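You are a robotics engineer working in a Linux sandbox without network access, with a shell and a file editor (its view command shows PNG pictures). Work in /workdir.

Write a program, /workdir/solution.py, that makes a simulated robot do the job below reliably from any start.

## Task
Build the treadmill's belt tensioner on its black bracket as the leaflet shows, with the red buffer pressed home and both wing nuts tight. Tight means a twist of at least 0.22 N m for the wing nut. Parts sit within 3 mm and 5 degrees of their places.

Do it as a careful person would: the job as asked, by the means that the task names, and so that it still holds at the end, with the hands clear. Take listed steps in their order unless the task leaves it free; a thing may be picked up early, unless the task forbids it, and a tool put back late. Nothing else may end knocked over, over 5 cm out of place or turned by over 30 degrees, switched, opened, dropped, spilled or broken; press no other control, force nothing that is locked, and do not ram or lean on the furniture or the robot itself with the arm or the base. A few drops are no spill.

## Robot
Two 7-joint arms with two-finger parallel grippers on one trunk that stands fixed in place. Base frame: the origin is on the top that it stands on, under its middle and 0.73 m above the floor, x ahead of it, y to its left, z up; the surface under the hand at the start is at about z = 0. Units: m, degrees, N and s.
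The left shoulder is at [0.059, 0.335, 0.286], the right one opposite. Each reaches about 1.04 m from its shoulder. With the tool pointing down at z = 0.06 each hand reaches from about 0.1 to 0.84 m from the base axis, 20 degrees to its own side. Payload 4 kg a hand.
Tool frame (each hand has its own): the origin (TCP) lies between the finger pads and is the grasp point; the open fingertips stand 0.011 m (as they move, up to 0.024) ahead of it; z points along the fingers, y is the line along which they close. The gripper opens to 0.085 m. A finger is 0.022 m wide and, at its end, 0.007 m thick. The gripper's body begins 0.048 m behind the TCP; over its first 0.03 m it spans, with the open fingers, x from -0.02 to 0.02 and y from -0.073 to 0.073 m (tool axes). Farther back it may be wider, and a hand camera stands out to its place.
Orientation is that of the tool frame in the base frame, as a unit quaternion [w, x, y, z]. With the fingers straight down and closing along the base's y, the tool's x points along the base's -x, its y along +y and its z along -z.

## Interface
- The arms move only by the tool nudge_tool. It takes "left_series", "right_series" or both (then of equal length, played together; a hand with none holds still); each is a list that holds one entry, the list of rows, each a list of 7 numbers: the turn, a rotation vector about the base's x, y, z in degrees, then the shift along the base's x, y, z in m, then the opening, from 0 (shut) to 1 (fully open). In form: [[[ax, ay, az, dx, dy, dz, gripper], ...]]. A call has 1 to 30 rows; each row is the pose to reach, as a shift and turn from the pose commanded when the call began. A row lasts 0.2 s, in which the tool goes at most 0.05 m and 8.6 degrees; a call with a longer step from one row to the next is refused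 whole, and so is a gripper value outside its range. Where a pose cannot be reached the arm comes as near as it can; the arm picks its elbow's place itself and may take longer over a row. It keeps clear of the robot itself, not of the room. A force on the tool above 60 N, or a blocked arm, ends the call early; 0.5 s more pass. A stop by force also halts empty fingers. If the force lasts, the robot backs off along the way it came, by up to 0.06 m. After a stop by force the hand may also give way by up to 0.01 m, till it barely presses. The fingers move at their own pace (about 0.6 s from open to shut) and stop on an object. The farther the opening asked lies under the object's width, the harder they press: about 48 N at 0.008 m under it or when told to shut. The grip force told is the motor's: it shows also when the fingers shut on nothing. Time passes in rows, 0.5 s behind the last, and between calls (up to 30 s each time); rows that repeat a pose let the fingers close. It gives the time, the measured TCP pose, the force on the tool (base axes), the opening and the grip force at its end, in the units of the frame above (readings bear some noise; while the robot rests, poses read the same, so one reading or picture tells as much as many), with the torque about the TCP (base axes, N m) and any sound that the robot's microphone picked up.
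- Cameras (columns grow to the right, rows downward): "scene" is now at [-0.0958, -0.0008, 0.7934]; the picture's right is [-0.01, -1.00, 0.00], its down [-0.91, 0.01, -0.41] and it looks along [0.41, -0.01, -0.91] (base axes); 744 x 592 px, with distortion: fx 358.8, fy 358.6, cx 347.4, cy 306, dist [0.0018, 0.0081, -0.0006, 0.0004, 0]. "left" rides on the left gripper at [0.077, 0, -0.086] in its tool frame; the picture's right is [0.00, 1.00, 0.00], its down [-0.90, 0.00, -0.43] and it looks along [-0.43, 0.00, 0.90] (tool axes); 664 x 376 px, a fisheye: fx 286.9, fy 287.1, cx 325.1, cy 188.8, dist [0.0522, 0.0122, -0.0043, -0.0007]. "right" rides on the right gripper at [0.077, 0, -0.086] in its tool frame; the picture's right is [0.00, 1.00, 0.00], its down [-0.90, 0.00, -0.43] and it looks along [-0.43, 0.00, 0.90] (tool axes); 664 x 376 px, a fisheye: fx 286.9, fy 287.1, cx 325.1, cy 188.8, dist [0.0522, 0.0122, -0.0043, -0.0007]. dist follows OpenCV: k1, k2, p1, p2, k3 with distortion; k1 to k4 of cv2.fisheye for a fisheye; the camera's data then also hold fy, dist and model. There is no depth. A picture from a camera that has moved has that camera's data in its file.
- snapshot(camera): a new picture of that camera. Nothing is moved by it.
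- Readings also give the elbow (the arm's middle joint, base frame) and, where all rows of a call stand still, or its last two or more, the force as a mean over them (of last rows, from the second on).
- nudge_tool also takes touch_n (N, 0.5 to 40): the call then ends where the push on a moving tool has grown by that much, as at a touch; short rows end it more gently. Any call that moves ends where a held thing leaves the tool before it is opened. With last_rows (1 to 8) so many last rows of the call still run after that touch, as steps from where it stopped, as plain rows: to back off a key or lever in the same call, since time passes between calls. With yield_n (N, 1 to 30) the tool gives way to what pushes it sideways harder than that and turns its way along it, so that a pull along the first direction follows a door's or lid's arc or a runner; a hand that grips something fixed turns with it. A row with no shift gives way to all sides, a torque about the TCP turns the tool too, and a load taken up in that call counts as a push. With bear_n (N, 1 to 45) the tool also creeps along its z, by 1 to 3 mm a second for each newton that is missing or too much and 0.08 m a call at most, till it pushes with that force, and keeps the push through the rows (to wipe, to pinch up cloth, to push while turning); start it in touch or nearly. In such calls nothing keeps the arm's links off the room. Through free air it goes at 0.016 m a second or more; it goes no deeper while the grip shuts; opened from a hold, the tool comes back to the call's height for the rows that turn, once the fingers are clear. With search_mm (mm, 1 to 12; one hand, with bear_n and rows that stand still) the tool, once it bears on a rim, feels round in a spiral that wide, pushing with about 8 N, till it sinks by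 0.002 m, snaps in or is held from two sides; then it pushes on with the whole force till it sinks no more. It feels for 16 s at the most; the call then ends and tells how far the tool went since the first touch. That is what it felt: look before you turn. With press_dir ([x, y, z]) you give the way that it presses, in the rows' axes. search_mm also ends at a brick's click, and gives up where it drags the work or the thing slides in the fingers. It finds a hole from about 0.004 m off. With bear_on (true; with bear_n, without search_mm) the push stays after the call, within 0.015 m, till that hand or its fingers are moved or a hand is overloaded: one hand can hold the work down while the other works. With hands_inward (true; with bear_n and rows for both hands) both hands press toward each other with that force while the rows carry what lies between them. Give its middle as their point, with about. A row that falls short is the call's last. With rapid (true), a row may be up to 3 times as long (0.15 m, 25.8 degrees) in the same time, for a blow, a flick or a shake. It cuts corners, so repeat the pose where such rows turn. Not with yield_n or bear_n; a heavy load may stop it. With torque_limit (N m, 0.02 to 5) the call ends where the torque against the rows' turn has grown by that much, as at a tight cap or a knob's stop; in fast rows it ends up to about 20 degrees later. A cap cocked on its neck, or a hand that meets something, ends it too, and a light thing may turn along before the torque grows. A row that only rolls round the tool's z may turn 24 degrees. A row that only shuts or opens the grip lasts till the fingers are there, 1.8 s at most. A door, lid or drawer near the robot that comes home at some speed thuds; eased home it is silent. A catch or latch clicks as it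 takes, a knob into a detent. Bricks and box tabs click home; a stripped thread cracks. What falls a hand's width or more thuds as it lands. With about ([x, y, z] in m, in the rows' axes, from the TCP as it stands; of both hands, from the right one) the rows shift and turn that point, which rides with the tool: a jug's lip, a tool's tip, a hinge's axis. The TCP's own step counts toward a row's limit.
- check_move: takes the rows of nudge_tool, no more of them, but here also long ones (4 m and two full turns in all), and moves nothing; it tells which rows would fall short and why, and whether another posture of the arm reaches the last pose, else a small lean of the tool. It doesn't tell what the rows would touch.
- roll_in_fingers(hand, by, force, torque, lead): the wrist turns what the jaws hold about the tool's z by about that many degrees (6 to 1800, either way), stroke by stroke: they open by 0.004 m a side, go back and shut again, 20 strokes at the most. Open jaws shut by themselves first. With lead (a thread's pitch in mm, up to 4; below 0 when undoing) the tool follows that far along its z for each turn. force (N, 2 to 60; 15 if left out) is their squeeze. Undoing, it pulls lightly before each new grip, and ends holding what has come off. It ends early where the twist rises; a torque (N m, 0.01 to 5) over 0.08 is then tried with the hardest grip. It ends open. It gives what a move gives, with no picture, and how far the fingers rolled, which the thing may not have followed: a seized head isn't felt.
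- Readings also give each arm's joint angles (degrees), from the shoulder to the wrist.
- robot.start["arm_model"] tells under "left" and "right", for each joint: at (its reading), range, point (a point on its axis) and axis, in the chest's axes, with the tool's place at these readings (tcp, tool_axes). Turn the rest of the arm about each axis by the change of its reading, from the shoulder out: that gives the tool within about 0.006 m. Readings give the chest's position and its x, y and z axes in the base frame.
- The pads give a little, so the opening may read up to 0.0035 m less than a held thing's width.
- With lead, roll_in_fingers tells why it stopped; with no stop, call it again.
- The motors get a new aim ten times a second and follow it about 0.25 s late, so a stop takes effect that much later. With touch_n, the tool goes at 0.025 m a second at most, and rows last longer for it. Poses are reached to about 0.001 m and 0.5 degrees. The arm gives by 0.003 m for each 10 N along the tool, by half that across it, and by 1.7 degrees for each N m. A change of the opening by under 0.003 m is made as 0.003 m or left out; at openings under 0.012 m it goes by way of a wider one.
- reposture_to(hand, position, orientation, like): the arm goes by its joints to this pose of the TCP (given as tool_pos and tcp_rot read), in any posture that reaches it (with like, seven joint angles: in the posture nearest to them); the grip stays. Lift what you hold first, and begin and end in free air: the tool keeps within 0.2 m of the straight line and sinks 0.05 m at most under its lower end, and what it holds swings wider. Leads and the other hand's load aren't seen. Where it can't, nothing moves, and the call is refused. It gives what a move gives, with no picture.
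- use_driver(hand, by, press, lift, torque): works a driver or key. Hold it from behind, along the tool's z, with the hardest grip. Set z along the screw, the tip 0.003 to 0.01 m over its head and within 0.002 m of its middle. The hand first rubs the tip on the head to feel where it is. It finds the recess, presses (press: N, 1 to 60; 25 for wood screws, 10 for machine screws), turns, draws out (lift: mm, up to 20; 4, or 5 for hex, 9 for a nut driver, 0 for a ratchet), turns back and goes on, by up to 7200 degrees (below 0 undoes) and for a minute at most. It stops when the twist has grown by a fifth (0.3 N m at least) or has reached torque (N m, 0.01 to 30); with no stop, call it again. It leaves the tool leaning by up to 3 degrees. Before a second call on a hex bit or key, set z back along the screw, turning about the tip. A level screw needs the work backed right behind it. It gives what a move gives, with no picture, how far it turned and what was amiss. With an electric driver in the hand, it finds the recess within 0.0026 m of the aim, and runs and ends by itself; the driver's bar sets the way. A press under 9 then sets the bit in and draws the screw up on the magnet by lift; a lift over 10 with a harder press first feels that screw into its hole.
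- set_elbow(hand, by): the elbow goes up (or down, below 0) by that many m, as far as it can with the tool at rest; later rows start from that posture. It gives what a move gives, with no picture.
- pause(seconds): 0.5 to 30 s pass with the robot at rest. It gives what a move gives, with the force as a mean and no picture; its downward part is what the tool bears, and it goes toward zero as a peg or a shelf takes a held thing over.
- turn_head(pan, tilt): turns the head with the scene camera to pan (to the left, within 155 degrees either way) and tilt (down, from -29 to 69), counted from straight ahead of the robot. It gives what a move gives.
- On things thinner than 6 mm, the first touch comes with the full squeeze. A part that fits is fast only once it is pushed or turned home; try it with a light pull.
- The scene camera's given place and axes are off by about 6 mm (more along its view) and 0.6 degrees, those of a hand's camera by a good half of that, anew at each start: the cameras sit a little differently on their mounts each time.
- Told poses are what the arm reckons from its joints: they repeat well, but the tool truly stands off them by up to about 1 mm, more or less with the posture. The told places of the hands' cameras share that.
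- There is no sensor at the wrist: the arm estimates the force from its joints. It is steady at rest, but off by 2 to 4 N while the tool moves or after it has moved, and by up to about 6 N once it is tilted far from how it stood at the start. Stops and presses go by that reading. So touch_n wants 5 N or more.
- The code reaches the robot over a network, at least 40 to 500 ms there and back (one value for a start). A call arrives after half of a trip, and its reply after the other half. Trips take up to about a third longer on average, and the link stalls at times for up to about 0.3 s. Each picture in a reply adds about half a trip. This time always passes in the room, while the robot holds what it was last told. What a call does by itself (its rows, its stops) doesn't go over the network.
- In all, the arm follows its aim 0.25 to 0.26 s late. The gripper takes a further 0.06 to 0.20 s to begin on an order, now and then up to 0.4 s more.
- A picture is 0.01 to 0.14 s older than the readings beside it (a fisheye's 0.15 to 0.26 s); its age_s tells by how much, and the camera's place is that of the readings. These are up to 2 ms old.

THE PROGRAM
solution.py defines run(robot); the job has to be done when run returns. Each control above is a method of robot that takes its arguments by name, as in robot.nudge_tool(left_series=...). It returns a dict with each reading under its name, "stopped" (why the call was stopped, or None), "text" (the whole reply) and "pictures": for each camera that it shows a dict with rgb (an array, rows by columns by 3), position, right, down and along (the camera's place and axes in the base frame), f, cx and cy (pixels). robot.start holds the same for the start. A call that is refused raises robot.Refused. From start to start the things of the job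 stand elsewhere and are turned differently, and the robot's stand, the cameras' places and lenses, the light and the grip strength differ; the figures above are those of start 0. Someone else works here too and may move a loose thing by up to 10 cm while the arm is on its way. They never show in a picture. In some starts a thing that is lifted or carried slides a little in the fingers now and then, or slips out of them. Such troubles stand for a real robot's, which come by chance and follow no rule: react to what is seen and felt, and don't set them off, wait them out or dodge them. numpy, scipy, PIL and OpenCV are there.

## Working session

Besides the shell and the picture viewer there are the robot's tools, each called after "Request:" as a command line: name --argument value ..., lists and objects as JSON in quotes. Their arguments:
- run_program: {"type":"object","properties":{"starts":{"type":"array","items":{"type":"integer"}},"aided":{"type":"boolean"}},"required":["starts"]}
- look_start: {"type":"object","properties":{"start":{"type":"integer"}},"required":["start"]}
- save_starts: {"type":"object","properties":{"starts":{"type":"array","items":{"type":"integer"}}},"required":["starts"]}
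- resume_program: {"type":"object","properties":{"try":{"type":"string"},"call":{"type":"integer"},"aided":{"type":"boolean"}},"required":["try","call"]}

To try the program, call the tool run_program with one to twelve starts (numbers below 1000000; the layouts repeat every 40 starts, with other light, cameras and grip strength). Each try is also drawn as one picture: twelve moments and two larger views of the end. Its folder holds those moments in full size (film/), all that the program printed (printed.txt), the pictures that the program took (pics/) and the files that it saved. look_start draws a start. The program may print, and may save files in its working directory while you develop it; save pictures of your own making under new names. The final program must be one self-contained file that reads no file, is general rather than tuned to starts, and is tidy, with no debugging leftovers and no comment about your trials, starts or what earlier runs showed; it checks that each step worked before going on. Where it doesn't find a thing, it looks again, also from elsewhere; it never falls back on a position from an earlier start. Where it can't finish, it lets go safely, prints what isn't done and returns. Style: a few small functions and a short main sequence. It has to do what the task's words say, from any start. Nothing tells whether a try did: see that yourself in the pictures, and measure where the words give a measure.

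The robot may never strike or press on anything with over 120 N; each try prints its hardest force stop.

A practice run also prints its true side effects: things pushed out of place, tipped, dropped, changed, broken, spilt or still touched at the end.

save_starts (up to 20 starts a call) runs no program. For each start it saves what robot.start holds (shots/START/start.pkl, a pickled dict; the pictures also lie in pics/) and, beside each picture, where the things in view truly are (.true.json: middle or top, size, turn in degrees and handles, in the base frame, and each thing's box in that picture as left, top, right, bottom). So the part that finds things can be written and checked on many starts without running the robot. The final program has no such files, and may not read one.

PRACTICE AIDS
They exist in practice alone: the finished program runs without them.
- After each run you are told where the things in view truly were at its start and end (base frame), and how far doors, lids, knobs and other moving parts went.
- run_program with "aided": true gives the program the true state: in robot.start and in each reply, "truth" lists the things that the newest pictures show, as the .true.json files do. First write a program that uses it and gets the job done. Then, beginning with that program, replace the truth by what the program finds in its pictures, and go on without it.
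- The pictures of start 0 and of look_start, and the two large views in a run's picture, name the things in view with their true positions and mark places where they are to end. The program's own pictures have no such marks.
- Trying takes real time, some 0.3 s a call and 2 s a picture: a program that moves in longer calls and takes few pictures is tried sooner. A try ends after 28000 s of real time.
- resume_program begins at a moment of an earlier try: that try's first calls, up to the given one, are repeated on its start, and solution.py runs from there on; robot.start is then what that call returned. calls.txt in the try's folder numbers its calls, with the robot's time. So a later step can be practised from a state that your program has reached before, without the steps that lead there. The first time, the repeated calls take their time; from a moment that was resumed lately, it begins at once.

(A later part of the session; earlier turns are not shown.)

Request:
run_program --starts '[360,361,362,363,364,365,366,367,368,369,370,371]' --aided false

```text
start 360: the program ran to its end; ended at 1293 s after 721 calls; force stops 0; side effects: none; picture: runs/034_start360/film.png
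truly, at the start (base frame, m): pivot bush middle [0.118, -0.052, 0.011], turned 95.0 degrees; swing arm middle [0.28, 0.28, 0.049], turned 178.0 degrees; thick washer middle [0.38, 0.2, 0.019], turned -90.0 degrees; axle spacer middle [0.126, 0.046, 0.006], turned -29.0 degrees; ball bearing middle [0.22, -0.17, 0.022], turned -90.0 degrees; idler pulley middle [0.3, -0.12, 0.023], turned -90.0 degrees; ball bearing middle [0.385, -0.17, 0.022], turned -90.0 degrees; thick washer middle [0.38, -0.095, 0.019], turned -90.0 degrees; belt guide middle [0.341, -0.321, 0.031], turned 66.0 degrees; stop buffer middle [0.096, 0.175, 0.012], turned 145.0 degrees; wing nut middle [0.458, 0.134, 0.017], turned -39.0 degrees; wing nut middle [0.447, -0.165, 0.017], turned 4.0 degrees; tensioner leaflet middle [0.6, 0.25, 0.133], turned -90.0 degrees; tensioner parts board middle [0.335, 0.05, 0.011], turned -90.0 degrees; peg tin middle [0.61, -0.16, 0.02], turned -90.0 degrees; tensioner bracket middle [0.25, 0.05, 0.035], turned -90.0 degrees
truly, at the end (base frame, m): swing arm middle [0.251, 0.056, 0.062], turned -91.0 degrees; thick washer middle [0.252, 0.104, 0.041], turned -91.0 degrees; idler pulley middle [0.251, 0.008, 0.063], turned -86.0 degrees; ball bearing middle [0.25, 0.008, 0.072], turned -87.0 degrees; thick washer middle [0.25, 0.008, 0.079], turned -102.0 degrees; belt guide middle [0.25, -0.034, 0.048], turned 90.0 degrees; stop buffer middle [0.251, 0.054, 0.029], turned 150.0 degrees; wing nut middle [0.251, 0.104, 0.053], turned -73.0 degrees; wing nut middle [0.25, 0.008, 0.092], turned -61.0 degrees; serviette middle [0.09, -0.723, 0.017], its own corners [[0.093, -0.654, 0.003], [0.021, -0.71, 0.001], [0.07, -0.859, 0.001], [0.17, -0.72, 0.001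]], 34% lying open; teal t-shirt middle [0.532, -0.628, 0.022], its own corners (two of the hem, then the upper outer ends) [[0.574, -0.648, 0.001], [0.539, -0.614, 0.022], [0.616, -0.695, 0.003], [0.564, -0.554, 0.001]], the middle of its top edge [0.432, -0.706, 0.004], 24% lying open
bush: the bush is no longer where it was

start 361: the program ran to its end; ended at 1177 s after 707 calls; force stops 0; side effects: none; picture: runs/034_start361/film.png
truly, at the start (base frame, m): pivot bush middle [0.155, 0.209, 0.011], turned -116.0 degrees; swing arm middle [0.268, 0.157, 0.05], turned 103.0 degrees; thick washer middle [0.38, 0.1, 0.019], turned -90.0 degrees; axle spacer middle [0.17, -0.088, 0.006], turned -6.0 degrees; ball bearing middle [0.22, -0.27, 0.022], turned -90.0 degrees; idler pulley middle [0.087, -0.192, 0.014], turned 129.0 degrees; ball bearing middle [0.385, -0.27, 0.022], turned -90.0 degrees; thick washer middle [0.38, -0.195, 0.019], turned -90.0 degrees; belt guide middle [0.262, -0.342, 0.04], turned 110.0 degrees; stop buffer middle [0.2, 0.149, 0.021], turned -56.0 degrees; wing nut middle [0.358, 0.065, 0.017], turned -177.0 degrees; wing nut middle [0.35, -0.138, 0.017], turned 152.0 degrees; tensioner leaflet middle [0.6, 0.15, 0.133], turned -90.0 degrees; tensioner parts board middle [0.335, -0.05, 0.011], turned -90.0 degrees; peg tin middle [0.61, -0.26, 0.02], turned -90.0 degrees; tensioner bracket middle [0.25, -0.05, 0.035], turned -90.0 degrees
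truly, at the end (base frame, m): swing arm middle [0.251, -0.042, 0.062], turned -92.0 degrees; thick washer middle [0.251, 0.006, 0.041], turned -97.0 degrees; idler pulley middle [0.25, -0.089, 0.063], turned 142.0 degrees; ball bearing middle [0.249, -0.089, 0.073], turned -64.0 degrees; thick washer middle [0.249, -0.089, 0.079], turned -71.0 degrees; belt guide middle [0.249, -0.132, 0.048], turned 89.0 degrees; stop buffer middle [0.251, -0.044, 0.029], turned -58.0 degrees; wing nut middle [0.251, 0.006, 0.053], turned -151.0 degrees; wing nut middle [0.249, -0.089, 0.092], turned -136.0 degrees; teal t-shirt middle [0.532, -0.728, 0.022], its own corners (two of the hem, then the upper outer ends) [[0.574, -0.748, 0.001], [0.539, -0.714, 0.022], [0.616, -0.795, 0.003], [0.564, -0.654, 0.001]], the middle of its top edge [0.432, -0.806, 0.004], 24% lying open; serviette middle [0.09, -0.823, 0.017], its own corners [[0.093, -0.754, 0.003], [0.021, -0.81, 0.001], [0.07, -0.959, 0.001], [0.17, -0.82, 0.001]], 34% lying open
pulley: the pulley is no longer where it was

start 362: the program ran to its end; ended at 1338 s after 738 calls; force stops 0; side effects: none; picture: runs/034_start362/film.png
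truly, at the start (base frame, m): pivot bush middle [0.122, 0.01, 0.011], turned -103.0 degrees; swing arm middle [0.302, 0.349, 0.046], turned -144.0 degrees; thick washer middle [0.38, 0.2, 0.019], turned -90.0 degrees; axle spacer middle [0.243, -0.11, 0.015], turned -101.0 degrees; ball bearing middle [0.22, -0.17, 0.022], turned -90.0 degrees; idler pulley middle [0.099, -0.138, 0.014], turned 43.0 degrees; ball bearing middle [0.385, -0.17, 0.022], turned -90.0 degrees; thick washer middle [0.38, -0.095, 0.019], turned -90.0 degrees; belt guide middle [0.133, -0.242, 0.009], turned 35.0 degrees; stop buffer middle [0.171, 0.284, 0.016], turned -107.0 degrees; wing nut middle [0.37, 0.095, 0.019], turned -90.0 degrees; wing nut middle [0.419, -0.023, 0.017], turned 178.0 degrees; tensioner leaflet middle [0.6, 0.25, 0.133], turned -90.0 degrees; tensioner parts board middle [0.335, 0.05, 0.011], turned -90.0 degrees; tensioner bracket middle [0.25, 0.05, 0.035], turned -90.0 degrees; peg tin middle [0.61, -0.16, 0.02], turned -90.0 degrees
truly, at the end (base frame, m): swing arm middle [0.251, 0.056, 0.062], turned -91.0 degrees; axle spacer middle [0.251, 0.008, 0.043], turned -127.0 degrees; idler pulley middle [0.25, 0.008, 0.063], turned 68.0 degrees; ball bearing middle [0.25, 0.008, 0.073], turned -89.0 degrees; thick washer middle [0.25, 0.008, 0.079], turned -93.0 degrees; belt guide middle [0.25, -0.034, 0.048], turned -90.0 degrees; stop buffer middle [0.251, 0.053, 0.029], turned -9.0 degrees; wing nut middle [0.252, 0.103, 0.053], turned -69.0 degrees; wing nut middle [0.251, 0.008, 0.092], turned -121.0 degrees; serviette middle [0.09, -0.723, 0.017], its own corners [[0.093, -0.654, 0.003], [0.021, -0.71, 0.001], [0.07, -0.859, 0.001], [0.17, -0.72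, 0.001]], 34% lying open; teal t-shirt middle [0.532, -0.628, 0.022], its own corners (two of the hem, then the upper outer ends) [[0.574, -0.648, 0.001], [0.539, -0.614, 0.022], [0.616, -0.695, 0.003], [0.564, -0.554, 0.001]], the middle of its top edge [0.432, -0.706, 0.004], 24% lying open

start 363: the program ran to its end; ended at 1467 s after 688 calls; force stops 0; side effects: none; picture: runs/034_start363/film.png
truly, at the start (base frame, m): pivot bush middle [0.151, 0.088, 0.011], turned -5.0 degrees; swing arm middle [0.259, 0.184, 0.051], turned 165.0 degrees; thick washer middle [0.38, 0.05, 0.019], turned -90.0 degrees; axle spacer middle [0.145, -0.155, 0.006], turned 11.0 degrees; ball bearing middle [0.22, -0.32, 0.022], turned -90.0 degrees; idler pulley middle [0.11, -0.05, 0.014], turned 141.0 degrees; ball bearing middle [0.385, -0.32, 0.022], turned -90.0 degrees; thick washer middle [0.38, -0.245, 0.019], turned -90.0 degrees; belt guide middle [0.228, -0.418, 0.04], turned 48.0 degrees; stop buffer middle [0.167, -0.219, 0.012], turned -11.0 degrees; wing nut middle [0.362, -0.002, 0.017], turned -80.0 degrees; wing nut middle [0.379, -0.407, 0.017], turned 98.0 degrees; peg middle [0.595, -0.455, 0.008], turned 5.0 degrees; peg middle [0.59, -0.4, 0.008], turned -6.0 degrees; tensioner parts board middle [0.335, -0.1, 0.011], turned -90.0 degrees; tensioner bracket middle [0.25, -0.1, 0.035], turned -90.0 degrees
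truly, at the end (base frame, m): swing arm middle [0.251, -0.094, 0.062], turned -92.0 degrees; thick washer middle [0.251, -0.047, 0.041], turned -81.0 degrees; idler pulley middle [0.25, -0.142, 0.063], turned 147.0 degrees; ball bearing middle [0.25, -0.142, 0.073], turned -52.0 degrees; thick washer middle [0.25, -0.142, 0.079], turned -72.0 degrees; belt guide middle [0.248, -0.184, 0.048], turned 89.0 degrees; stop buffer middle [0.251, -0.096, 0.029], turned 6.0 degrees; wing nut middle [0.252, -0.046, 0.053], turned 33.0 degrees; wing nut middle [0.25, -0.142, 0.092], turned -136.0 degrees; teal t-shirt middle [0.532, -0.778, 0.022], its own corners (two of the hem, then the upper outer ends) [[0.574, -0.798, 0.001], [0.539, -0.764, 0.022], [0.616, -0.845, 0.003], [0.564, -0.704, 0.001]], the middle of its top edge [0.432, -0.856, 0.004], 24% lying open; serviette middle [0.09, -0.873, 0.017], its own corners [[0.093, -0.804, 0.003], [0.021, -0.86, 0.001], [0.07, -1.009, 0.001], [0.17, -0.87, 0.001]], 34% lying open

start 364: the program ran to its end; ended at 1208 s after 677 calls; force stops 0; side effects: none; picture: runs/034_start364/film.png
truly, at the start (base frame, m): pivot bush middle [0.261, 0.025, 0.02], turned 178.0 degrees; swing arm middle [0.25, 0.181, 0.044], turned 14.0 degrees; thick washer middle [0.38, 0.0, 0.019], turned -90.0 degrees; axle spacer middle [0.183, -0.303, 0.015], turned 46.0 degrees; ball bearing middle [0.22, -0.37, 0.022], turned -90.0 degrees; idler pulley middle [0.3, -0.32, 0.023], turned -90.0 degrees; ball bearing middle [0.385, -0.37, 0.022], turned -90.0 degrees; thick washer middle [0.38, -0.295, 0.019], turned -90.0 degrees; belt guide middle [0.253, -0.445, 0.04], turned -72.0 degrees; stop buffer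 middle [0.122, -0.142, 0.012], turned -55.0 degrees; wing nut middle [0.402, -0.047, 0.017], turned 57.0 degrees; wing nut middle [0.48, -0.193, 0.017], turned 33.0 degrees; peg middle [0.595, -0.505, 0.008], turned 5.0 degrees; tensioner parts board middle [0.335, -0.15, 0.011], turned -90.0 degrees; tensioner bracket middle [0.25, -0.15, 0.035], turned -90.0 degrees; peg middle [0.59, -0.45, 0.008], turned -6.0 degrees
truly, at the end (base frame, m): swing arm middle [0.251, -0.142, 0.062], turned -92.0 degrees; thick washer middle [0.251, -0.094, 0.041], turned -92.0 degrees; idler pulley middle [0.25, -0.189, 0.063], turned -89.0 degrees; ball bearing middle [0.25, -0.189, 0.072], turned -56.0 degrees; thick washer middle [0.249, -0.189, 0.079], turned -61.0 degrees; belt guide middle [0.25, -0.232, 0.048], turned 90.0 degrees; stop buffer middle [0.251, -0.145, 0.029], turned -54.0 degrees; wing nut middle [0.251, -0.095, 0.053], turned 29.0 degrees; wing nut middle [0.25, -0.189, 0.092], turned 29.0 degrees; teal t-shirt middle [0.532, -0.828, 0.022], its own corners (two of the hem, then the upper outer ends) [[0.574, -0.848, 0.001], [0.539, -0.814, 0.022], [0.616, -0.895, 0.003], [0.564, -0.754, 0.001]], the middle of its top edge [0.432, -0.906, 0.004], 24% lying open

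start 365: the program ran to its end; ended at 1326 s after 711 calls; force stops 0; side effects: none; picture: runs/034_start365/film.png
truly, at the start (base frame, m): pivot bush middle [0.15, 0.224, 0.011], turned 84.0 degrees; swing arm middle [0.248, 0.106, 0.046], turned 77.0 degrees; thick washer middle [0.38, 0.05, 0.019], turned -90.0 degrees; axle spacer middle [0.288, -0.256, 0.015], turned -61.0 degrees; ball bearing middle [0.22, -0.32, 0.022], turned -90.0 degrees; idler pulley middle [0.106, -0.077, 0.014], turned -129.0 degrees; ball bearing middle [0.385, -0.32, 0.022], turned -90.0 degrees; thick washer middle [0.38, -0.245, 0.019], turned -90.0 degrees; belt guide middle [0.182, -0.381, 0.04], turned -128.0 degrees; stop buffer middle [0.077, 0.076, 0.012], turned -2.0 degrees; wing nut middle [0.433, -0.003, 0.017], turned 58.0 degrees; wing nut middle [0.457, -0.312, 0.017], turned 107.0 degrees; tensioner leaflet middle [0.602, 0.127, 0.133], turned -90.0 degrees; peg middle [0.59, -0.4, 0.008], turned -6.0 degrees; peg tin middle [0.61, -0.31, 0.02], turned -90.0 degrees; peg middle [0.595, -0.455, 0.008], turned 5.0 degrees
truly, at the end (base frame, m): swing arm middle [0.251, -0.092, 0.062], turned -92.0 degrees; thick washer middle [0.252, -0.044, 0.041], turned -104.0 degrees; idler pulley middle [0.249, -0.14, 0.063], turned -114.0 degrees; ball bearing middle [0.249, -0.139, 0.072], turned -56.0 degrees; thick washer middle [0.248, -0.14, 0.079], turned -69.0 degrees; belt guide middle [0.249, -0.182, 0.048], turned -92.0 degrees; stop buffer middle [0.251, -0.095, 0.029], turned -53.0 degrees; wing nut middle [0.252, -0.045, 0.053], turned 39.0 degrees; wing nut middle [0.249, -0.14, 0.092], turned -136.0 degrees; teal t-shirt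 middle [0.532, -0.778, 0.022], its own corners (two of the hem, then the upper outer ends) [[0.574, -0.798, 0.001], [0.539, -0.764, 0.022], [0.616, -0.845, 0.003], [0.564, -0.704, 0.001]], the middle of its top edge [0.432, -0.856, 0.004], 24% lying open; serviette middle [0.09, -0.873, 0.017], its own corners [[0.093, -0.804, 0.003], [0.021, -0.86, 0.001], [0.07, -1.009, 0.001], [0.17, -0.87, 0.001]], 34% lying open

start 366: the program ran to its end; ended at 1676 s after 903 calls; force stops 0; side effects: none; picture: runs/034_start366/film.png
truly, at the start (base frame, m): pivot bush middle [0.103, -0.006, 0.011], turned 49.0 degrees; swing arm middle [0.159, 0.178, 0.046], turned 63.0 degrees; thick washer middle [0.33, 0.15, 0.019], turned -90.0 degrees; axle spacer middle [0.088, -0.09, 0.006], turned 96.0 degrees; ball bearing middle [0.17, -0.22, 0.022], turned -90.0 degrees; idler pulley middle [0.25, -0.147, 0.023], turned 139.0 degrees; ball bearing middle [0.335, -0.22, 0.022], turned -90.0 degrees; thick washer middle [0.33, -0.145, 0.019], turned -90.0 degrees; belt guide middle [0.265, -0.272, 0.04], turned 61.0 degrees; stop buffer middle [0.052, 0.127, 0.012], turned 85.0 degrees; wing nut middle [0.314, 0.228, 0.017], turned -20.0 degrees; wing nut middle [0.429, -0.241, 0.017], turned 16.0 degrees; tensioner leaflet middle [0.55, 0.2, 0.133], turned -90.0 degrees; peg middle [0.545, -0.355, 0.008], turned 5.0 degrees; peg middle [0.54, -0.3, 0.008], turned -6.0 degrees; peg tin middle [0.56, -0.21, 0.02], turned -90.0 degrees
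truly, at the end (base frame, m): swing arm middle [0.201, 0.006, 0.062], turned -91.0 degrees; thick washer middle [0.201, 0.053, 0.041], turned -121.0 degrees; idler pulley middle [0.2, -0.042, 0.063], turned 129.0 degrees; ball bearing middle [0.201, -0.042, 0.073], turned -92.0 degrees; thick washer middle [0.201, -0.042, 0.079], turned -97.0 degrees; belt guide middle [0.199, -0.085, 0.048], turned 89.0 degrees; stop buffer middle [0.201, 0.003, 0.029], turned 58.0 degrees; wing nut middle [0.202, 0.053, 0.053], turned -86.0 degrees; wing nut middle [0.2, -0.042, 0.092], turned 60.0 degrees; teal t-shirt middle [0.482, -0.678, 0.022], its own corners (two of the hem, then the upper outer ends) [[0.524, -0.698, 0.001], [0.489, -0.664, 0.022], [0.566, -0.745, 0.003], [0.514, -0.604, 0.001]], the middle of its top edge [0.382, -0.756, 0.004], 24% lying open; serviette middle [0.04, -0.773, 0.017], its own corners [[0.043, -0.704, 0.003], [-0.029, -0.76, 0.001], [0.02, -0.909, 0.001], [0.12, -0.77, 0.001]], 34% lying open
arm: the left hand was stopped on its way
arm: the left hand was stopped on its way
bearing: the left hand was stopped on its way
nut: the right hand was stopped on its way
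nut: the nut could not be taken as it lay

start 367: the program ran to its end; ended at 1391 s after 692 calls; force stops 0; side effects: none; picture: runs/034_start367/film.png
truly, at the start (base frame, m): pivot bush middle [0.245, 0.133, 0.02], turned -49.0 degrees; swing arm middle [0.238, 0.249, 0.046], turned 16.0 degrees; thick washer middle [0.38, 0.1, 0.019], turned -90.0 degrees; axle spacer middle [0.134, -0.089, 0.006], turned -110.0 degrees; ball bearing middle [0.22, -0.27, 0.022], turned -90.0 degrees; idler pulley middle [0.311, -0.232, 0.023], turned 10.0 degrees; ball bearing middle [0.385, -0.27, 0.022], turned -90.0 degrees; thick washer middle [0.38, -0.195, 0.019], turned -90.0 degrees; belt guide middle [0.216, -0.405, 0.014], turned -81.0 degrees; stop buffer middle [0.181, 0.182, 0.021], turned -132.0 degrees; wing nut middle [0.449, 0.042, 0.017], turned -21.0 degrees; wing nut middle [0.391, -0.069, 0.017], turned -22.0 degrees; tensioner leaflet middle [0.6, 0.15, 0.133], turned -90.0 degrees; tensioner parts board middle [0.335, -0.05, 0.011], turned -90.0 degrees; peg tin middle [0.61, -0.26, 0.02], turned -90.0 degrees; tensioner bracket middle [0.25, -0.05, 0.035], turned -90.0 degrees
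truly, at the end (base frame, m): swing arm middle [0.252, -0.043, 0.062], turned -90.0 degrees; thick washer middle [0.251, 0.005, 0.041], turned -88.0 degrees; idler pulley middle [0.252, -0.091, 0.063], turned 12.0 degrees; ball bearing middle [0.252, -0.09, 0.073], turned -60.0 degrees; thick washer middle [0.252, -0.09, 0.079], turned -74.0 degrees; belt guide middle [0.251, -0.133, 0.048], turned -90.0 degrees; stop buffer middle [0.251, -0.045, 0.029], turned -142.0 degrees; wing nut middle [0.252, -0.09, 0.092], turned 40.0 degrees; wing nut middle [0.252, 0.005, 0.053], turned 40.0 degrees; teal t-shirt middle [0.532, -0.728, 0.022], its own corners (two of the hem, then the upper outer ends) [[0.574, -0.748, 0.001], [0.539, -0.714, 0.022], [0.616, -0.795, 0.003], [0.564, -0.654, 0.001]], the middle of its top edge [0.432, -0.806, 0.004], 24% lying open; serviette middle [0.09, -0.823, 0.017], its own corners [[0.093, -0.754, 0.003], [0.021, -0.81, 0.001], [0.07, -0.959, 0.001], [0.17, -0.82, 0.001]], 34% lying open

start 368: the program ran to its end; ended at 1247 s after 672 calls; force stops 0; side effects: none; picture: runs/034_start368/film.png
truly, at the start (base frame, m): pivot bush middle [0.259, -0.182, 0.02], turned -9.0 degrees; swing arm middle [0.137, 0.198, 0.042], turned 160.0 degrees; thick washer middle [0.38, 0.1, 0.019], turned -90.0 degrees; axle spacer middle [0.137, 0.01, 0.006], turned -63.0 degrees; ball bearing middle [0.22, -0.27, 0.022], turned -90.0 degrees; idler pulley middle [0.292, -0.244, 0.023], turned -177.0 degrees; ball bearing middle [0.385, -0.27, 0.022], turned -90.0 degrees; thick washer middle [0.38, -0.195, 0.019], turned -90.0 degrees; belt guide middle [0.223, -0.347, 0.04], turned 28.0 degrees; stop buffer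 middle [0.129, -0.121, 0.012], turned -90.0 degrees; wing nut middle [0.411, 0.011, 0.017], turned 25.0 degrees; wing nut middle [0.352, -0.139, 0.017], turned -153.0 degrees; tensioner parts board middle [0.335, -0.05, 0.011], turned -90.0 degrees; tensioner leaflet middle [0.605, 0.144, 0.133], turned -89.0 degrees; tensioner bracket middle [0.25, -0.05, 0.035], turned -90.0 degrees; peg middle [0.595, -0.405, 0.008], turned 5.0 degrees
truly, at the end (base frame, m): swing arm middle [0.251, -0.043, 0.062], turned -91.0 degrees; thick washer middle [0.251, 0.003, 0.041], turned -91.0 degrees; idler pulley middle [0.25, -0.091, 0.063], turned -166.0 degrees; ball bearing middle [0.251, -0.091, 0.073], turned -59.0 degrees; thick washer middle [0.251, -0.091, 0.079], turned -82.0 degrees; belt guide middle [0.25, -0.134, 0.048], turned -91.0 degrees; stop buffer middle [0.251, -0.046, 0.029], turned -82.0 degrees; wing nut middle [0.252, 0.004, 0.053], turned -83.0 degrees; wing nut middle [0.25, -0.091, 0.092], turned -135.0 degrees; teal t-shirt middle [0.532, -0.728, 0.022], its own corners (two of the hem, then the upper outer ends) [[0.574, -0.748, 0.001], [0.539, -0.714, 0.022], [0.616, -0.795, 0.003], [0.564, -0.654, 0.001]], the middle of its top edge [0.432, -0.806, 0.004], 24% lying open; serviette middle [0.09, -0.823, 0.017], its own corners [[0.093, -0.754, 0.003], [0.021, -0.81, 0.001], [0.07, -0.959, 0.001], [0.17, -0.82, 0.001]], 34% lying open
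spacer: the left arm cannot do as asked: it found no way there; nothing moved

start 369: the program ran to its end; ended at 1743 s after 1016 calls; force stops 0; side effects: none; picture: runs/034_start369/film.png
truly, at the start (base frame, m): pivot bush middle [0.101, 0.087, 0.011], turned -177.0 degrees; swing arm middle [0.195, 0.135, 0.049], turned -115.0 degrees; thick washer middle [0.33, 0.05, 0.019], turned -90.0 degrees; axle spacer middle [0.208, -0.219, 0.015], turned -14.0 degrees; ball bearing middle [0.17, -0.32, 0.022], turned -90.0 degrees; idler pulley middle [0.25, -0.27, 0.023], turned -90.0 degrees; ball bearing middle [0.335, -0.32, 0.022], turned -90.0 degrees; thick washer middle [0.33, -0.245, 0.019], turned -90.0 degrees; belt guide middle [0.263, -0.38, 0.04], turned -25.0 degrees; stop buffer middle [0.064, -0.125, 0.012], turned -58.0 degrees; wing nut middle [0.359, 0.137, 0.017], turned 111.0 degrees; wing nut middle [0.342, -0.389, 0.017], turned 171.0 degrees; tensioner leaflet middle [0.55, 0.1, 0.133], turned -90.0 degrees; tensioner parts board middle [0.285, -0.1, 0.011], turned -90.0 degrees; tensioner bracket middle [0.2, -0.1, 0.035], turned -90.0 degrees; peg middle [0.545, -0.455, 0.008], turned 5.0 degrees
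truly, at the end (base frame, m): swing arm middle [0.201, -0.093, 0.062], turned -91.0 degrees; thick washer middle [0.201, -0.046, 0.041], turned -86.0 degrees; idler pulley middle [0.201, -0.141, 0.063], turned -107.0 degrees; ball bearing middle [0.2, -0.141, 0.073], turned -92.0 degrees; thick washer middle [0.201, -0.141, 0.079], turned -99.0 degrees; belt guide middle [0.2, -0.184, 0.048], turned 90.0 degrees; stop buffer middle [0.201, -0.096, 0.029], turned -53.0 degrees; wing nut middle [0.201, -0.046, 0.053], turned -145.0 degrees; wing nut middle [0.2, -0.14, 0.092], turned -121.0 degrees; teal t-shirt middle [0.482, -0.778, 0.022], its own corners (two of the hem, then the upper outer ends) [[0.524, -0.798, 0.001], [0.489, -0.764, 0.022], [0.566, -0.845, 0.003], [0.514, -0.704, 0.001]], the middle of its top edge [0.382, -0.856, 0.004], 24% lying open
bearing: the bearing is no longer where it was
pulley: the left hand was stopped on its way
pulley: the left hand was stopped on its way
bearing: no bearing is to be seen
bearing: the right hand was stopped on its way

start 370: the program ran to its end; ended at 3071 s after 1453 calls; force stops 0; side effects: none; picture: runs/034_start370/film.png
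truly, at the start (base frame, m): pivot bush middle [0.108, 0.058, 0.011], turned -82.0 degrees; swing arm middle [0.227, 0.22, 0.05], turned -54.0 degrees; thick washer middle [0.33, 0.15, 0.019], turned -90.0 degrees; axle spacer middle [0.118, -0.02, 0.006], turned -161.0 degrees; ball bearing middle [0.17, -0.22, 0.022], turned -90.0 degrees; idler pulley middle [0.249, -0.187, 0.023], turned 113.0 degrees; ball bearing middle [0.335, -0.22, 0.022], turned -90.0 degrees; thick washer middle [0.33, -0.145, 0.019], turned -90.0 degrees; belt guide middle [0.023, -0.202, 0.031], turned -168.0 degrees; stop buffer middle [0.135, 0.252, 0.021], turned -45.0 degrees; wing nut middle [0.352, 0.093, 0.017], turned -164.0 degrees; wing nut middle [0.343, -0.095, 0.017], turned -36.0 degrees; tensioner leaflet middle [0.55, 0.2, 0.133], turned -90.0 degrees; peg tin middle [0.56, -0.21, 0.02], turned -90.0 degrees; peg middle [0.54, -0.3, 0.008], turned -6.0 degrees; tensioner parts board middle [0.285, 0.0, 0.011], turned -90.0 degrees
truly, at the end (base frame, m): swing arm middle [0.203, 0.006, 0.062], turned -89.0 degrees; thick washer middle [0.197, 0.015, 0.041], turned -68.0 degrees; idler pulley middle [0.203, -0.041, 0.063], turned 115.0 degrees; ball bearing middle [0.203, -0.042, 0.072], turned -98.0 degrees; thick washer middle [0.202, 0.054, 0.041], turned -84.0 degrees; belt guide middle [0.023, -0.202, 0.031], turned -168.0 degrees; wing nut middle [0.201, 0.053, 0.053], turned -131.0 degrees; wing nut middle [0.341, -0.094, 0.017], turned -36.0 degrees; teal t-shirt middle [0.482, -0.678, 0.022], its own corners (two of the hem, then the upper outer ends) [[0.524, -0.698, 0.001], [0.489, -0.664, 0.022], [0.566, -0.745, 0.003], [0.514, -0.604, 0.001]], the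 middle of its top edge [0.382, -0.756, 0.004], 24% lying open; serviette middle [0.04, -0.773, 0.017], its own corners [[0.043, -0.704, 0.003], [-0.029, -0.76, 0.001], [0.02, -0.909, 0.001], [0.12, -0.77, 0.001]], 34% lying open
bush: the left hand was stopped on its way
bush: the right hand was stopped on its way
washer: the right hand was stopped on its way
washer: the washer is no longer where it was
washer: the washer is no longer where it was
spacer: the fingers did not get hold of the spacer
spacer: the fingers did not get hold of the spacer
spacer: the spacer could not be taken as it lay
washer: the washer is no longer where it was
washer: the washer is no longer where it was
washer: what looked like a washer is a wing nut
washer: what looked like a washer is a wing nut
washer: the washer is no longer where it was
washer: the washer is no longer where it was
washer: what looked like a washer is a wing nut
washer: the washer is no longer where it was
washer: what looked like a washer is a wing nut
washer: what looked like a washer is a wing nut
washer: the washer is no longer where it was
washer: what looked like a washer is a wing nut
washer: what looked like a washer is a wing nut
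washer: the washer is no longer where it was
washer: what looked like a washer is a wing nut
washer: what looked like a washer is a wing nut
Not done: washer, nut, guide

start 371: the program ran to its end; ended at 1254 s after 721 calls; force stops 0; side effects: none; picture: runs/034_start371/film.png
truly, at the start (base frame, m): pivot bush middle [0.165, 0.171, 0.015], turned -2.0 degrees; swing arm middle [0.3, 0.262, 0.054], turned -90.0 degrees; thick washer middle [0.38, 0.2, 0.019], turned -90.0 degrees; axle spacer middle [0.154, 0.106, 0.006], turned -2.0 degrees; ball bearing middle [0.22, -0.17, 0.022], turned -90.0 degrees; idler pulley middle [0.152, -0.052, 0.018], turned -180.0 degrees; ball bearing middle [0.385, -0.17, 0.022], turned -90.0 degrees; thick washer middle [0.38, -0.095, 0.019], turned -90.0 degrees; belt guide middle [0.317, -0.186, 0.04], turned 6.0 degrees; stop buffer middle [0.151, 0.279, 0.012], turned -12.0 degrees; wing nut middle [0.351, 0.269, 0.017], turned 53.0 degrees; wing nut middle [0.338, -0.008, 0.017], turned 176.0 degrees; tensioner leaflet middle [0.604, 0.241, 0.133], turned -91.0 degrees; tensioner parts board middle [0.335, 0.05, 0.011], turned -90.0 degrees; tensioner bracket middle [0.25, 0.05, 0.035], turned -90.0 degrees; peg tin middle [0.61, -0.16, 0.02], turned -90.0 degrees
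truly, at the end (base frame, m): swing arm middle [0.252, 0.058, 0.062], turned -91.0 degrees; thick washer middle [0.252, 0.106, 0.041], turned -89.0 degrees; idler pulley middle [0.251, 0.011, 0.063], turned -165.0 degrees; ball bearing middle [0.251, 0.01, 0.072], turned -130.0 degrees; thick washer middle [0.251, 0.01, 0.079], turned -93.0 degrees; belt guide middle [0.251, -0.033, 0.048], turned -91.0 degrees; wing nut middle [0.251, 0.01, 0.092], turned -61.0 degrees; wing nut middle [0.252, 0.105, 0.053], turned -143.0 degrees; serviette middle [0.09, -0.723, 0.017], its own corners [[0.093, -0.654, 0.003], [0.021, -0.71, 0.001], [0.07, -0.859, 0.001], [0.17, -0.72, 0.001]], 34% lying open; teal t-shirt middle [0.532, -0.628, 0.022], its own corners (two of the hem, then the upper outer ends) [[0.574, -0.648, 0.001], [0.539, -0.614, 0.022], [0.616, -0.695, 0.003], [0.564, -0.554, 0.001]], the middle of its top edge [0.432, -0.706, 0.004], 24% lying open
```

```bash
cd /workdir; cp solution.py bak/solution_034.py; ls runs/034_start370 runs/034_start370/film; ls runs/034_start370/pics | wc -l; cat src/h_find.py
```

```text
runs/034_start370:
calls.txt
film
film.png
pics
printed.txt
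solution.py

runs/034_start370/film:
00_0s.png
01_55s.png
02_134s.png
03_277s.png
04_457s.png
05_702s.png
06_1019s.png
07_1265s.png
08_1559s.png
09_2019s.png
10_2505s.png
11_3071s.png
630
# ---------------------------------------------------------------------------------------------- finding

BOARD_COLOUR = (0.78, 0.68, 0.5)
COLOURS = {  # lowest and highest hue, saturation and brightness
    "black": ((0, 0, 0), (360, 0.45, 0.42)), "grey": ((0, 0, 0.35), (360, 0.19, 9)),
    "red": ((345, 0.5, 0.15), (12, 1, 9)), "orange": ((12, 0.45, 0.5), (27, 1, 9)),
    "yellow": ((33, 0.6, 0.1), (60, 1, 9)), "blue": ((190, 0.45, 0.15), (230, 1, 9)),
}
LOOKS = {  # colour and radius from above, in the order in which the parts are sought
    "arm": ("blue", 66), "guide": ("yellow", 40), "pulley": ("grey", 27), "buffer": ("red", 13),
    "bearing": ("orange", 13), "bush": ("yellow", 15), "spacer": ("yellow", 9), "washer": ("grey", 12),
    "nut": ("grey", 14),
}
RESTS = {  # the ways in which a part may lie
    "arm": [rot_y(0), rot_y(13), rot_y(-13), *(rot_x(roll) for roll in (20, -20, 90, -90))],
    "guide": [rot_x(90), *(rot_y(tilt) for tilt in (0, 22, 45, 68, 90))],
    "nut": [rot_y(0), rot_y(180), rot_x(123), *(rot_x(90) @ rot_z(roll) for roll in (-18, 0, 18))],
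    **{kind: [rot_y(tilt) for tilt in (0, 28, 100, 180)] for kind in ("bush", "buffer")},
    **{kind: [rot_y(tilt) for tilt in (0, 28, 90)] for kind in ("pulley", "bearing", "spacer")},
    "washer": [rot_y(0), rot_y(28)],
}
ROUND = ("bush", "buffer", "pulley", "bearing", "spacer", "washer")
EITHER_WAY_UP = ("pulley", "bearing", "spacer", "washer")
LEVELS = np.array([0, 9, 17])
ON_TABLE = (20, 20, 0.01, 0.01, 0.01, 20)


class Part:
    def __init__(self, kind, T):
        self.kind, self.shape, self.pose = kind, SHAPES[kind], T

    def __iter__(self):
        return iter((self.shape, self.pose))

    @property
    def middle(self):
        return apply(self.pose, self.shape.middle)


def turned(shape, T, turn):
    """A pose turned about the middle of its shape."""
    middle = apply(T, shape.middle)
    return pose(middle, turn) @ pose(-middle) @ T


def resting(shape, turn, level):
    """The pose, turned like this, that has its middle over the origin and its lowest point at a level."""
    T = placed(turn, -turn[:3, :3] @ shape.middle)
    return lifted(T, level - apply(T, shape.corners)[:, 2].min())


def shows_holes(T, views):
    """Above zero where the pictures show the guide's holes in the bottom face that this pose gives it."""
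    spots, score = apply(T, [(0, y, 0) for y in (24, -24, 16, -16, 31, -31)]), 0
    for view in views:
        facing = dot(unit(view.eye - T[:3, 3]), -T[:3, 2])
        if facing > 0.35 and view.shows(spots).all():
            holes, inner, outer = view.colours(spots)[:, :2].sum(1).reshape(3, 2)
            score += facing * (0.87 - (holes / np.minimum(inner, outer)).mean()) / norm(view.eye - T[:3, 3])
    return score


def tidied(kind, T, views, up=UP):
    """Of the poses that look alike, the one that is the right way up if it can be, with a level y axis if round."""
    shape = SHAPES[kind]
    flipped = turned(shape, T, 180 * T[:3, 1])
    if kind == "guide":
        return max(T, flipped, key=lambda T: shows_holes(T, views) + 1e-4 * T[:3, 2] @ up)
    T = flipped if kind in EITHER_WAY_UP and T[2, 2] < 0 else T
    return T @ rot_z(heading(T[2])) if kind in ROUND else T


def fit_lying(kind, middle, views, level=11):
    """The pose of a part that lies about a place and a level, and how well the pictures agree with it."""
    shape = SHAPES[kind]
    guesses = [pose(middle) @ rot_z(yaw) @ resting(shape, rest, level - middle[2]) for rest in RESTS[kind]
               for yaw in range(0, 1 if kind in ROUND and abs(rest[2, 2]) > 0.99 else 360, 15)]
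    blur = max(1, 10 * shape.radius / norm(views[0].eye - middle))
    reach = 8 + shape.radius / 8
    T, quality = scan(shape, guesses, views, (reach, reach, 13), blur)
    T = T @ rot_z(heading(T[2])) if kind in ROUND else T
    axis = abs(T[2, :3]).argmax()
    square = refine(shape, turned(shape, T, swing(T[:3, axis] * T[2, axis], UP)), views, LEVEL, (2, 2, 1.5, 1.5))
    if agreement(shape, square, views) > quality - 0.04:
        T = square
    if kind == "nut" and abs(T[2, 2]) < 0.25:
        T = turned(shape, T, swing(T[:3, 2], T[:3, 2] * (1, 1, 0)))
    drop = min(LEVELS - apply(T, shape.corners)[:, 2].min(), key=abs)
    if abs(drop) < 3:
        T = refine(shape, lifted(T, drop), views, ON_TABLE, (3, 2, 2))
    return T, quality


def fit_held(part, views, squeeze):
    """Where a part sits in the hand: about where it was taken, unless the pictures clearly show that it has moved."""
    downward, views = -unit(views[-1].tool[2, :3] * (1, 0, 1)), [view.from_hand() for view in views]
    shape = Group([(part.shape, np.diag([1, squeeze if part.kind == "buffer" else 1, 1, 1]) @ part.grip)], part.grip)
    firm = refine(shape, part.grip, views, (1.5, 0.3, 0.4, 0.7, 1, 0.7))
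    slides = [pose(length * downward) @ part.grip for length in range(-8, 11, 2)]
    swings = [pose((0, 0, 18), (0, angle, 0)) @ pose((0, 0, -18)) @ part.grip for angle in range(-40, 41, 4)]
    poses, qualities = zip((firm, agreement(shape, firm, views)),
                           scan(shape, slides, views, (1, 1, 1), 1, (1.5, 0.3, 1, 1, 2, 1), keep=3),
                           scan(shape, swings, views, (3, 1, 8), 1, (2, 0.5, 3, 2, 5, 2), keep=3))
    trace("held", part.kind, *(x for T, q in zip(poses, qualities) for x in (inv(part.grip) @ T, q)), grip=part.grip, squeeze=squeeze)
    return poses[np.subtract(qualities, (0, 0.19, 0.28)).argmax()]


def has_colour(view, colour):
    """Which pixels of a picture are of this colour."""
    low, high = np.array(COLOURS[colour])
    hsv = cv2.cvtColor(view.rgb * view.balance, cv2.COLOR_RGB2HSV)
    has_hue = (hsv[..., 0] - low[0]) % 360 <= (high[0] - low[0] - 1e-3) % 360
    return has_hue & ((hsv >= low) & (hsv <= high))[..., 1:].all(-1)


class Overview:
    """Pictures from above, laid onto planes over the table to look for patches of colour."""

    def __init__(self, views, misses_of):
        self.views, self.misses_of = views, misses_of
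        self.places = np.moveaxis(np.mgrid[5:22:8, -50:560:2, -640:640:2], 0, -1)[..., [1, 2, 0]]
        self.pixels = [np.float32(view.project(self.places)) for view in views]
        self.area = self.places[0, ..., 0] < 440
        self.weights = [self.worth(view, self.places[1]) for view in views]

    @staticmethod
    def worth(view, places):
        return (330 / norm(places - view.eye)) ** 4

    def best_views(self, place, things):
        views = [view.among(things) for view in self.views]
        around = place + 15 * np.vstack([np.eye(3), -np.eye(3)[:2], np.zeros(3)])
        return sorted(views, key=lambda view: -self.worth(view, place) * view.shows(around).mean() ** 2)[:3]

    def patches(self, colour, radius, things):
        """The places that look most like a patch of this colour and size, best first."""
        found, total = 0, 0.15
        for view, pixels, weight in zip(self.views, self.pixels, self.weights):
            free = view.among(things).unblocked()
            both = np.float32(np.dstack([has_colour(view, colour) * free, free]))
            match, free = np.moveaxis([cv2.remap(both, plane, None, cv2.INTER_LINEAR) for plane in pixels], -1, 0)
            found, total = found + weight * match, total + weight * free
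        off = 2 * norm(np.moveaxis(np.mgrid[-45:46, -45:46], 0, -1))
        inner, outer = off <= radius, (off > radius + 6) & (off < radius + 20)
        kernel = inner / inner.sum() - outer / outer.sum()
        scores = np.array([cv2.filter2D(plane, -1, kernel) for plane in self.area * found / total])
        least = max(0.04, 0.3 * scores.max())
        while scores.max() > least:
            place = self.places[np.unravel_index(scores.argmax(), scores.shape)]
            yield place, scores.max()
            scores[:, norm((self.places[0] - place)[..., :2]) < 1.3 * radius + 4] = 0

    def find_board(self):
        """The pose of the board, which has the bracket at its origin."""
        whole, fits = Shape(SHAPES["bracket"].solids + PLATE.solids + BOARD.solids[:1], spacing=4), []
        for place, _ in islice(self.patches("black", 66, ROBOT_ITSELF), 3):
            turns = [rot_z(yaw) for yaw in range(0, 360, 5)]
            guesses = chain(pose((*place[:2], 17)), turns, pose(-PLATE.middle * (1, 1, 0)))
            fits.append(scan(whole, guesses, self.best_views(place, []), (48, 48, 0), 3, ON_TABLE))
        if not fits or max(quality for _, quality in fits) < 0.4:
            raise Trouble("the bracket is not to be seen")
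        return refine(BOARD, max(fits, key=lambda fit: fit[1])[0], self.views, ON_TABLE)

    def keep_to(self, board):
        """Limits the search to the board's surroundings, and balances the pictures by its colour."""
        wood = apply(board, list(product(range(-250, 370, 15), range(70, 235, 15), [-8])))
        for view in self.views:
            alike = [other for other in self.views if other.mount is view.mount and other.shows(wood).any()]
            view.balance = np.float32(BOARD_COLOUR / np.median(np.vstack(
                [other.colours(wood[other.shows(wood)]) for other in alike]), 0))
        area = Shape([box(-430, 105, -400, 244, -99, 99), box(105, 540, -400, 296, -99, 99)])
        self.area = area.distance(apply(inv(board), self.places[0])) < 0

    def find(self, kind, count, things, least):
        """Up to so many parts of a kind that the pictures show at least this well."""
        fits = []
        for place, score in islice(self.patches(*LOOKS[kind], things), count + 2 if count else 0):
            T, quality = fit_lying(kind, place, self.best_views(place, things))
            if quality > least:
                part = Part(kind, tidied(kind, T, self.views))
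                fits.append((quality * score ** 0.2 * 0.85 ** self.misses_of(part), part))
        return [part for _, part in sorted(fits, key=lambda fit: -fit[0])[:count]]

    def find_parts(self, kinds, things, plate):
        """The parts of these kinds among the things that are known. The lettered plate is searched last."""
        parts = []
        for kind in sorted(set(kinds), key=list(LOOKS).index):
            is_grey = LOOKS[kind][0] == "grey"
            found = self.find(kind, kinds.count(kind), things + parts + [plate] * is_grey, 0.5)
            parts += found + self.find(kind, is_grey * (kinds.count(kind) - len(found)), things + parts + found, 0.63)
        return parts
```

View /workdir/runs/034_start370/film.png

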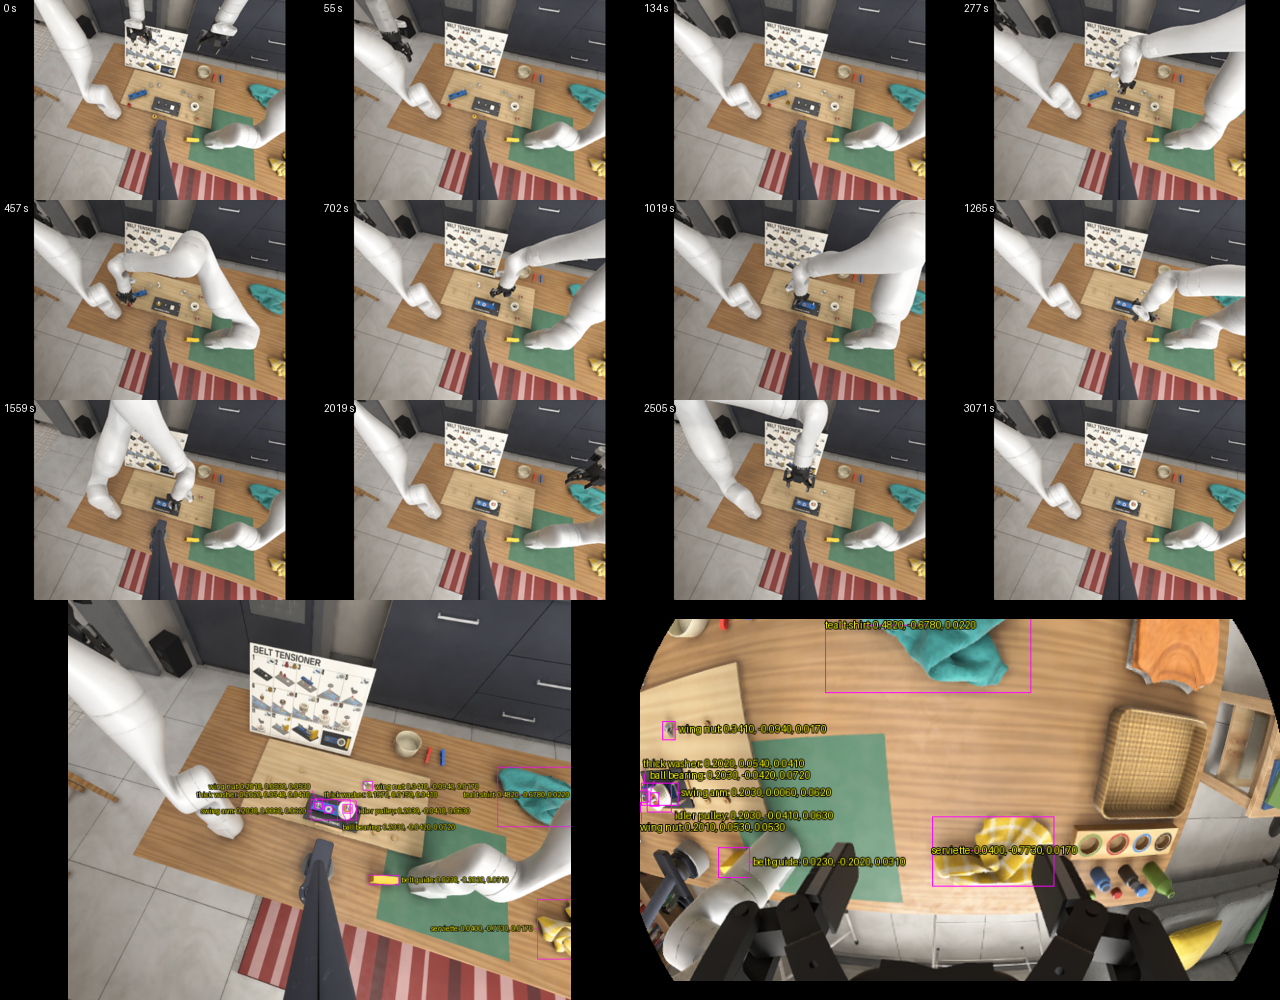

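```bash
cd /workdir; ls runs/034_start370/pics | sed -n '1,12p;100,150p' | grep png | tr '\n' ' '; echo; cat runs/034_start370/pics/$(ls runs/034_start370/pics | grep json | sed -n 60p); echo; awk '{print $1,$2,$4}' runs/034_start370/calls.txt | grep -n -E "snapshot|reposture" | awk '{printf "%s:%s:%s ", $1,$2,substr($3,1,1)}' | sed 's/[0-9]*:\([0-9]*\):\([0-9]*\)\.[0-9]:/\1@\2/g' | cut -c1-2200
```

```text
000_left.png 000_right.png 000_scene.png 009_right.png 013_right.png 016_right.png 1082_right.png 1085_right.png 1088_right.png 1093_left.png 1096_left.png 1099_left.png 109_right.png 1103_left.png 1108_right.png 1110_right.png 1113_right.png 1116_right.png 1119_right.png 1122_right.png 1127_left.png 112_right.png 1130_left.png 1133_left.png 1136_left.png 1139_left.png 1141_left.png 1148_right.png 1151_right.png 1154_right.png 1157_right.png 1162_left.png 
{"position": [0.4459, -0.4495, 0.3609], "right": [0.0021, -1.0, 0.0009], "down": [-0.9035, -0.0015, 0.4287], "along": [-0.4287, -0.0018, -0.9035], "f": 286.9, "cx": 325.1, "cy": 188.8, "fy": 287.1, "dist": [0.0522, 0.0122, -0.0043, -0.0007], "model": "fisheye", "age_s": 0.237}
2@6r 4@14r 7@18s 10@23s 13@27s 16@32s 21@41s 24@46s 27@50s 30@55s 33@93s 35@96s 38@106s 45@118s 50@125s 52@127s 57@138s 60@143s 63@147s 66@152s 68@158r 71@162s 74@167s 77@171s 80@176s 82@211r 85@218s 87@221s 90@228s 97@243s 104@257s 106@260s 109@265s 116@277s 119@280s 124@286s 126@289s 129@295s 132@300s 135@304s 138@308s 143@316s 146@321s 149@325s 152@329s 155@365s 157@368s 160@374s 167@386s 170@389s 173@393s 176@396s 192@436s 194@439s 213@458s 220@471s 223@474s 226@477s 229@481s 246@515s 248@518s 251@526s 258@541s 261@544s 264@547s 267@551s 287@593s 289@595s 292@600s 299@611s 304@618s 306@620s 309@626s 312@631s 315@635s 318@640s 323@648s 326@653s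 329@657s 332@662s 337@702s 339@705s 342@710s 345@715s 348@719s 351@724s 353@729r 356@734s 359@738s 362@742s 365@747s 367@782r 370@788s 372@791s 377@801s 380@806s 383@810s 386@815s 391@823s 394@827s 397@831s 400@836s 403@869s 405@872s 408@877s 415@887s 418@891s 421@894s 424@898s 443@942s 445@945s 448@953s 455@967s 462@981s 464@983s 467@990s 474@1003s 477@1006s 480@1010s 483@1013s 490@1026s 549@1230s 552@1237s 554@1239s 557@1249s 565@1265s 567@1268s 570@1277s 578@1293s 580@1295s 593@1330s 595@1333s 599@1345s 606@1357s 609@1360s 612@1364s 615@1367s 632@1404s 634@1407s 638@1418s 645@1430s 648@1433s 651@1436s 654@1440s 677@1486s 679@1489s 682@1495s 689@1507s 692@1510s 695@1513s 698@1517s 776@1648s 779@1652s 782@1655s 785@1658s 863@1791s 866@1794s 869@1797s 872@1801s 902@1858s 904@1861s 907@1866s 914@1878s 917@1882s 920@1885s 923@1888s 941@1930r 944@1936s 946@1939s 949@1944s 952@1949s 955@1953s 958@1958s 963@1966s 966@1971s 969@1975s 972@1980s 977@2004s 979@2007s 981@2014r 984@2019s 987@2024s 990@2028s 993@2033s 995@2038r 998@2043s 1001@2048s 1004@2051s 1007@2057s 1009@2077r 1012@2084s 1014@2086s 1017@2093s 1020@2098s 1023@2102s 1026@2107s 1031@2114s 1034@2119s 1037@2123s 1040@2128s 1045@2161s 1047@2164s 1050@2171s 1053@2176s 1056@2180s 1059@2185s 1064@2193s 1067@2197s 1070@2201s 1073@2206s 1076@2228s 1078@2230s 1084@2245s 1087@2250s 1090@2254s 1093@2259s 1095@2265r 1098@2269s 1101@2274s 1104@2278s 1107@2283s 1109@2301r 1112@2307s 1114@2310s 1116@2317r 1119@2321s 1122@2326s 1125@2330s 1128@2335s 1133@2342s 1136@2347s 1139@23
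```

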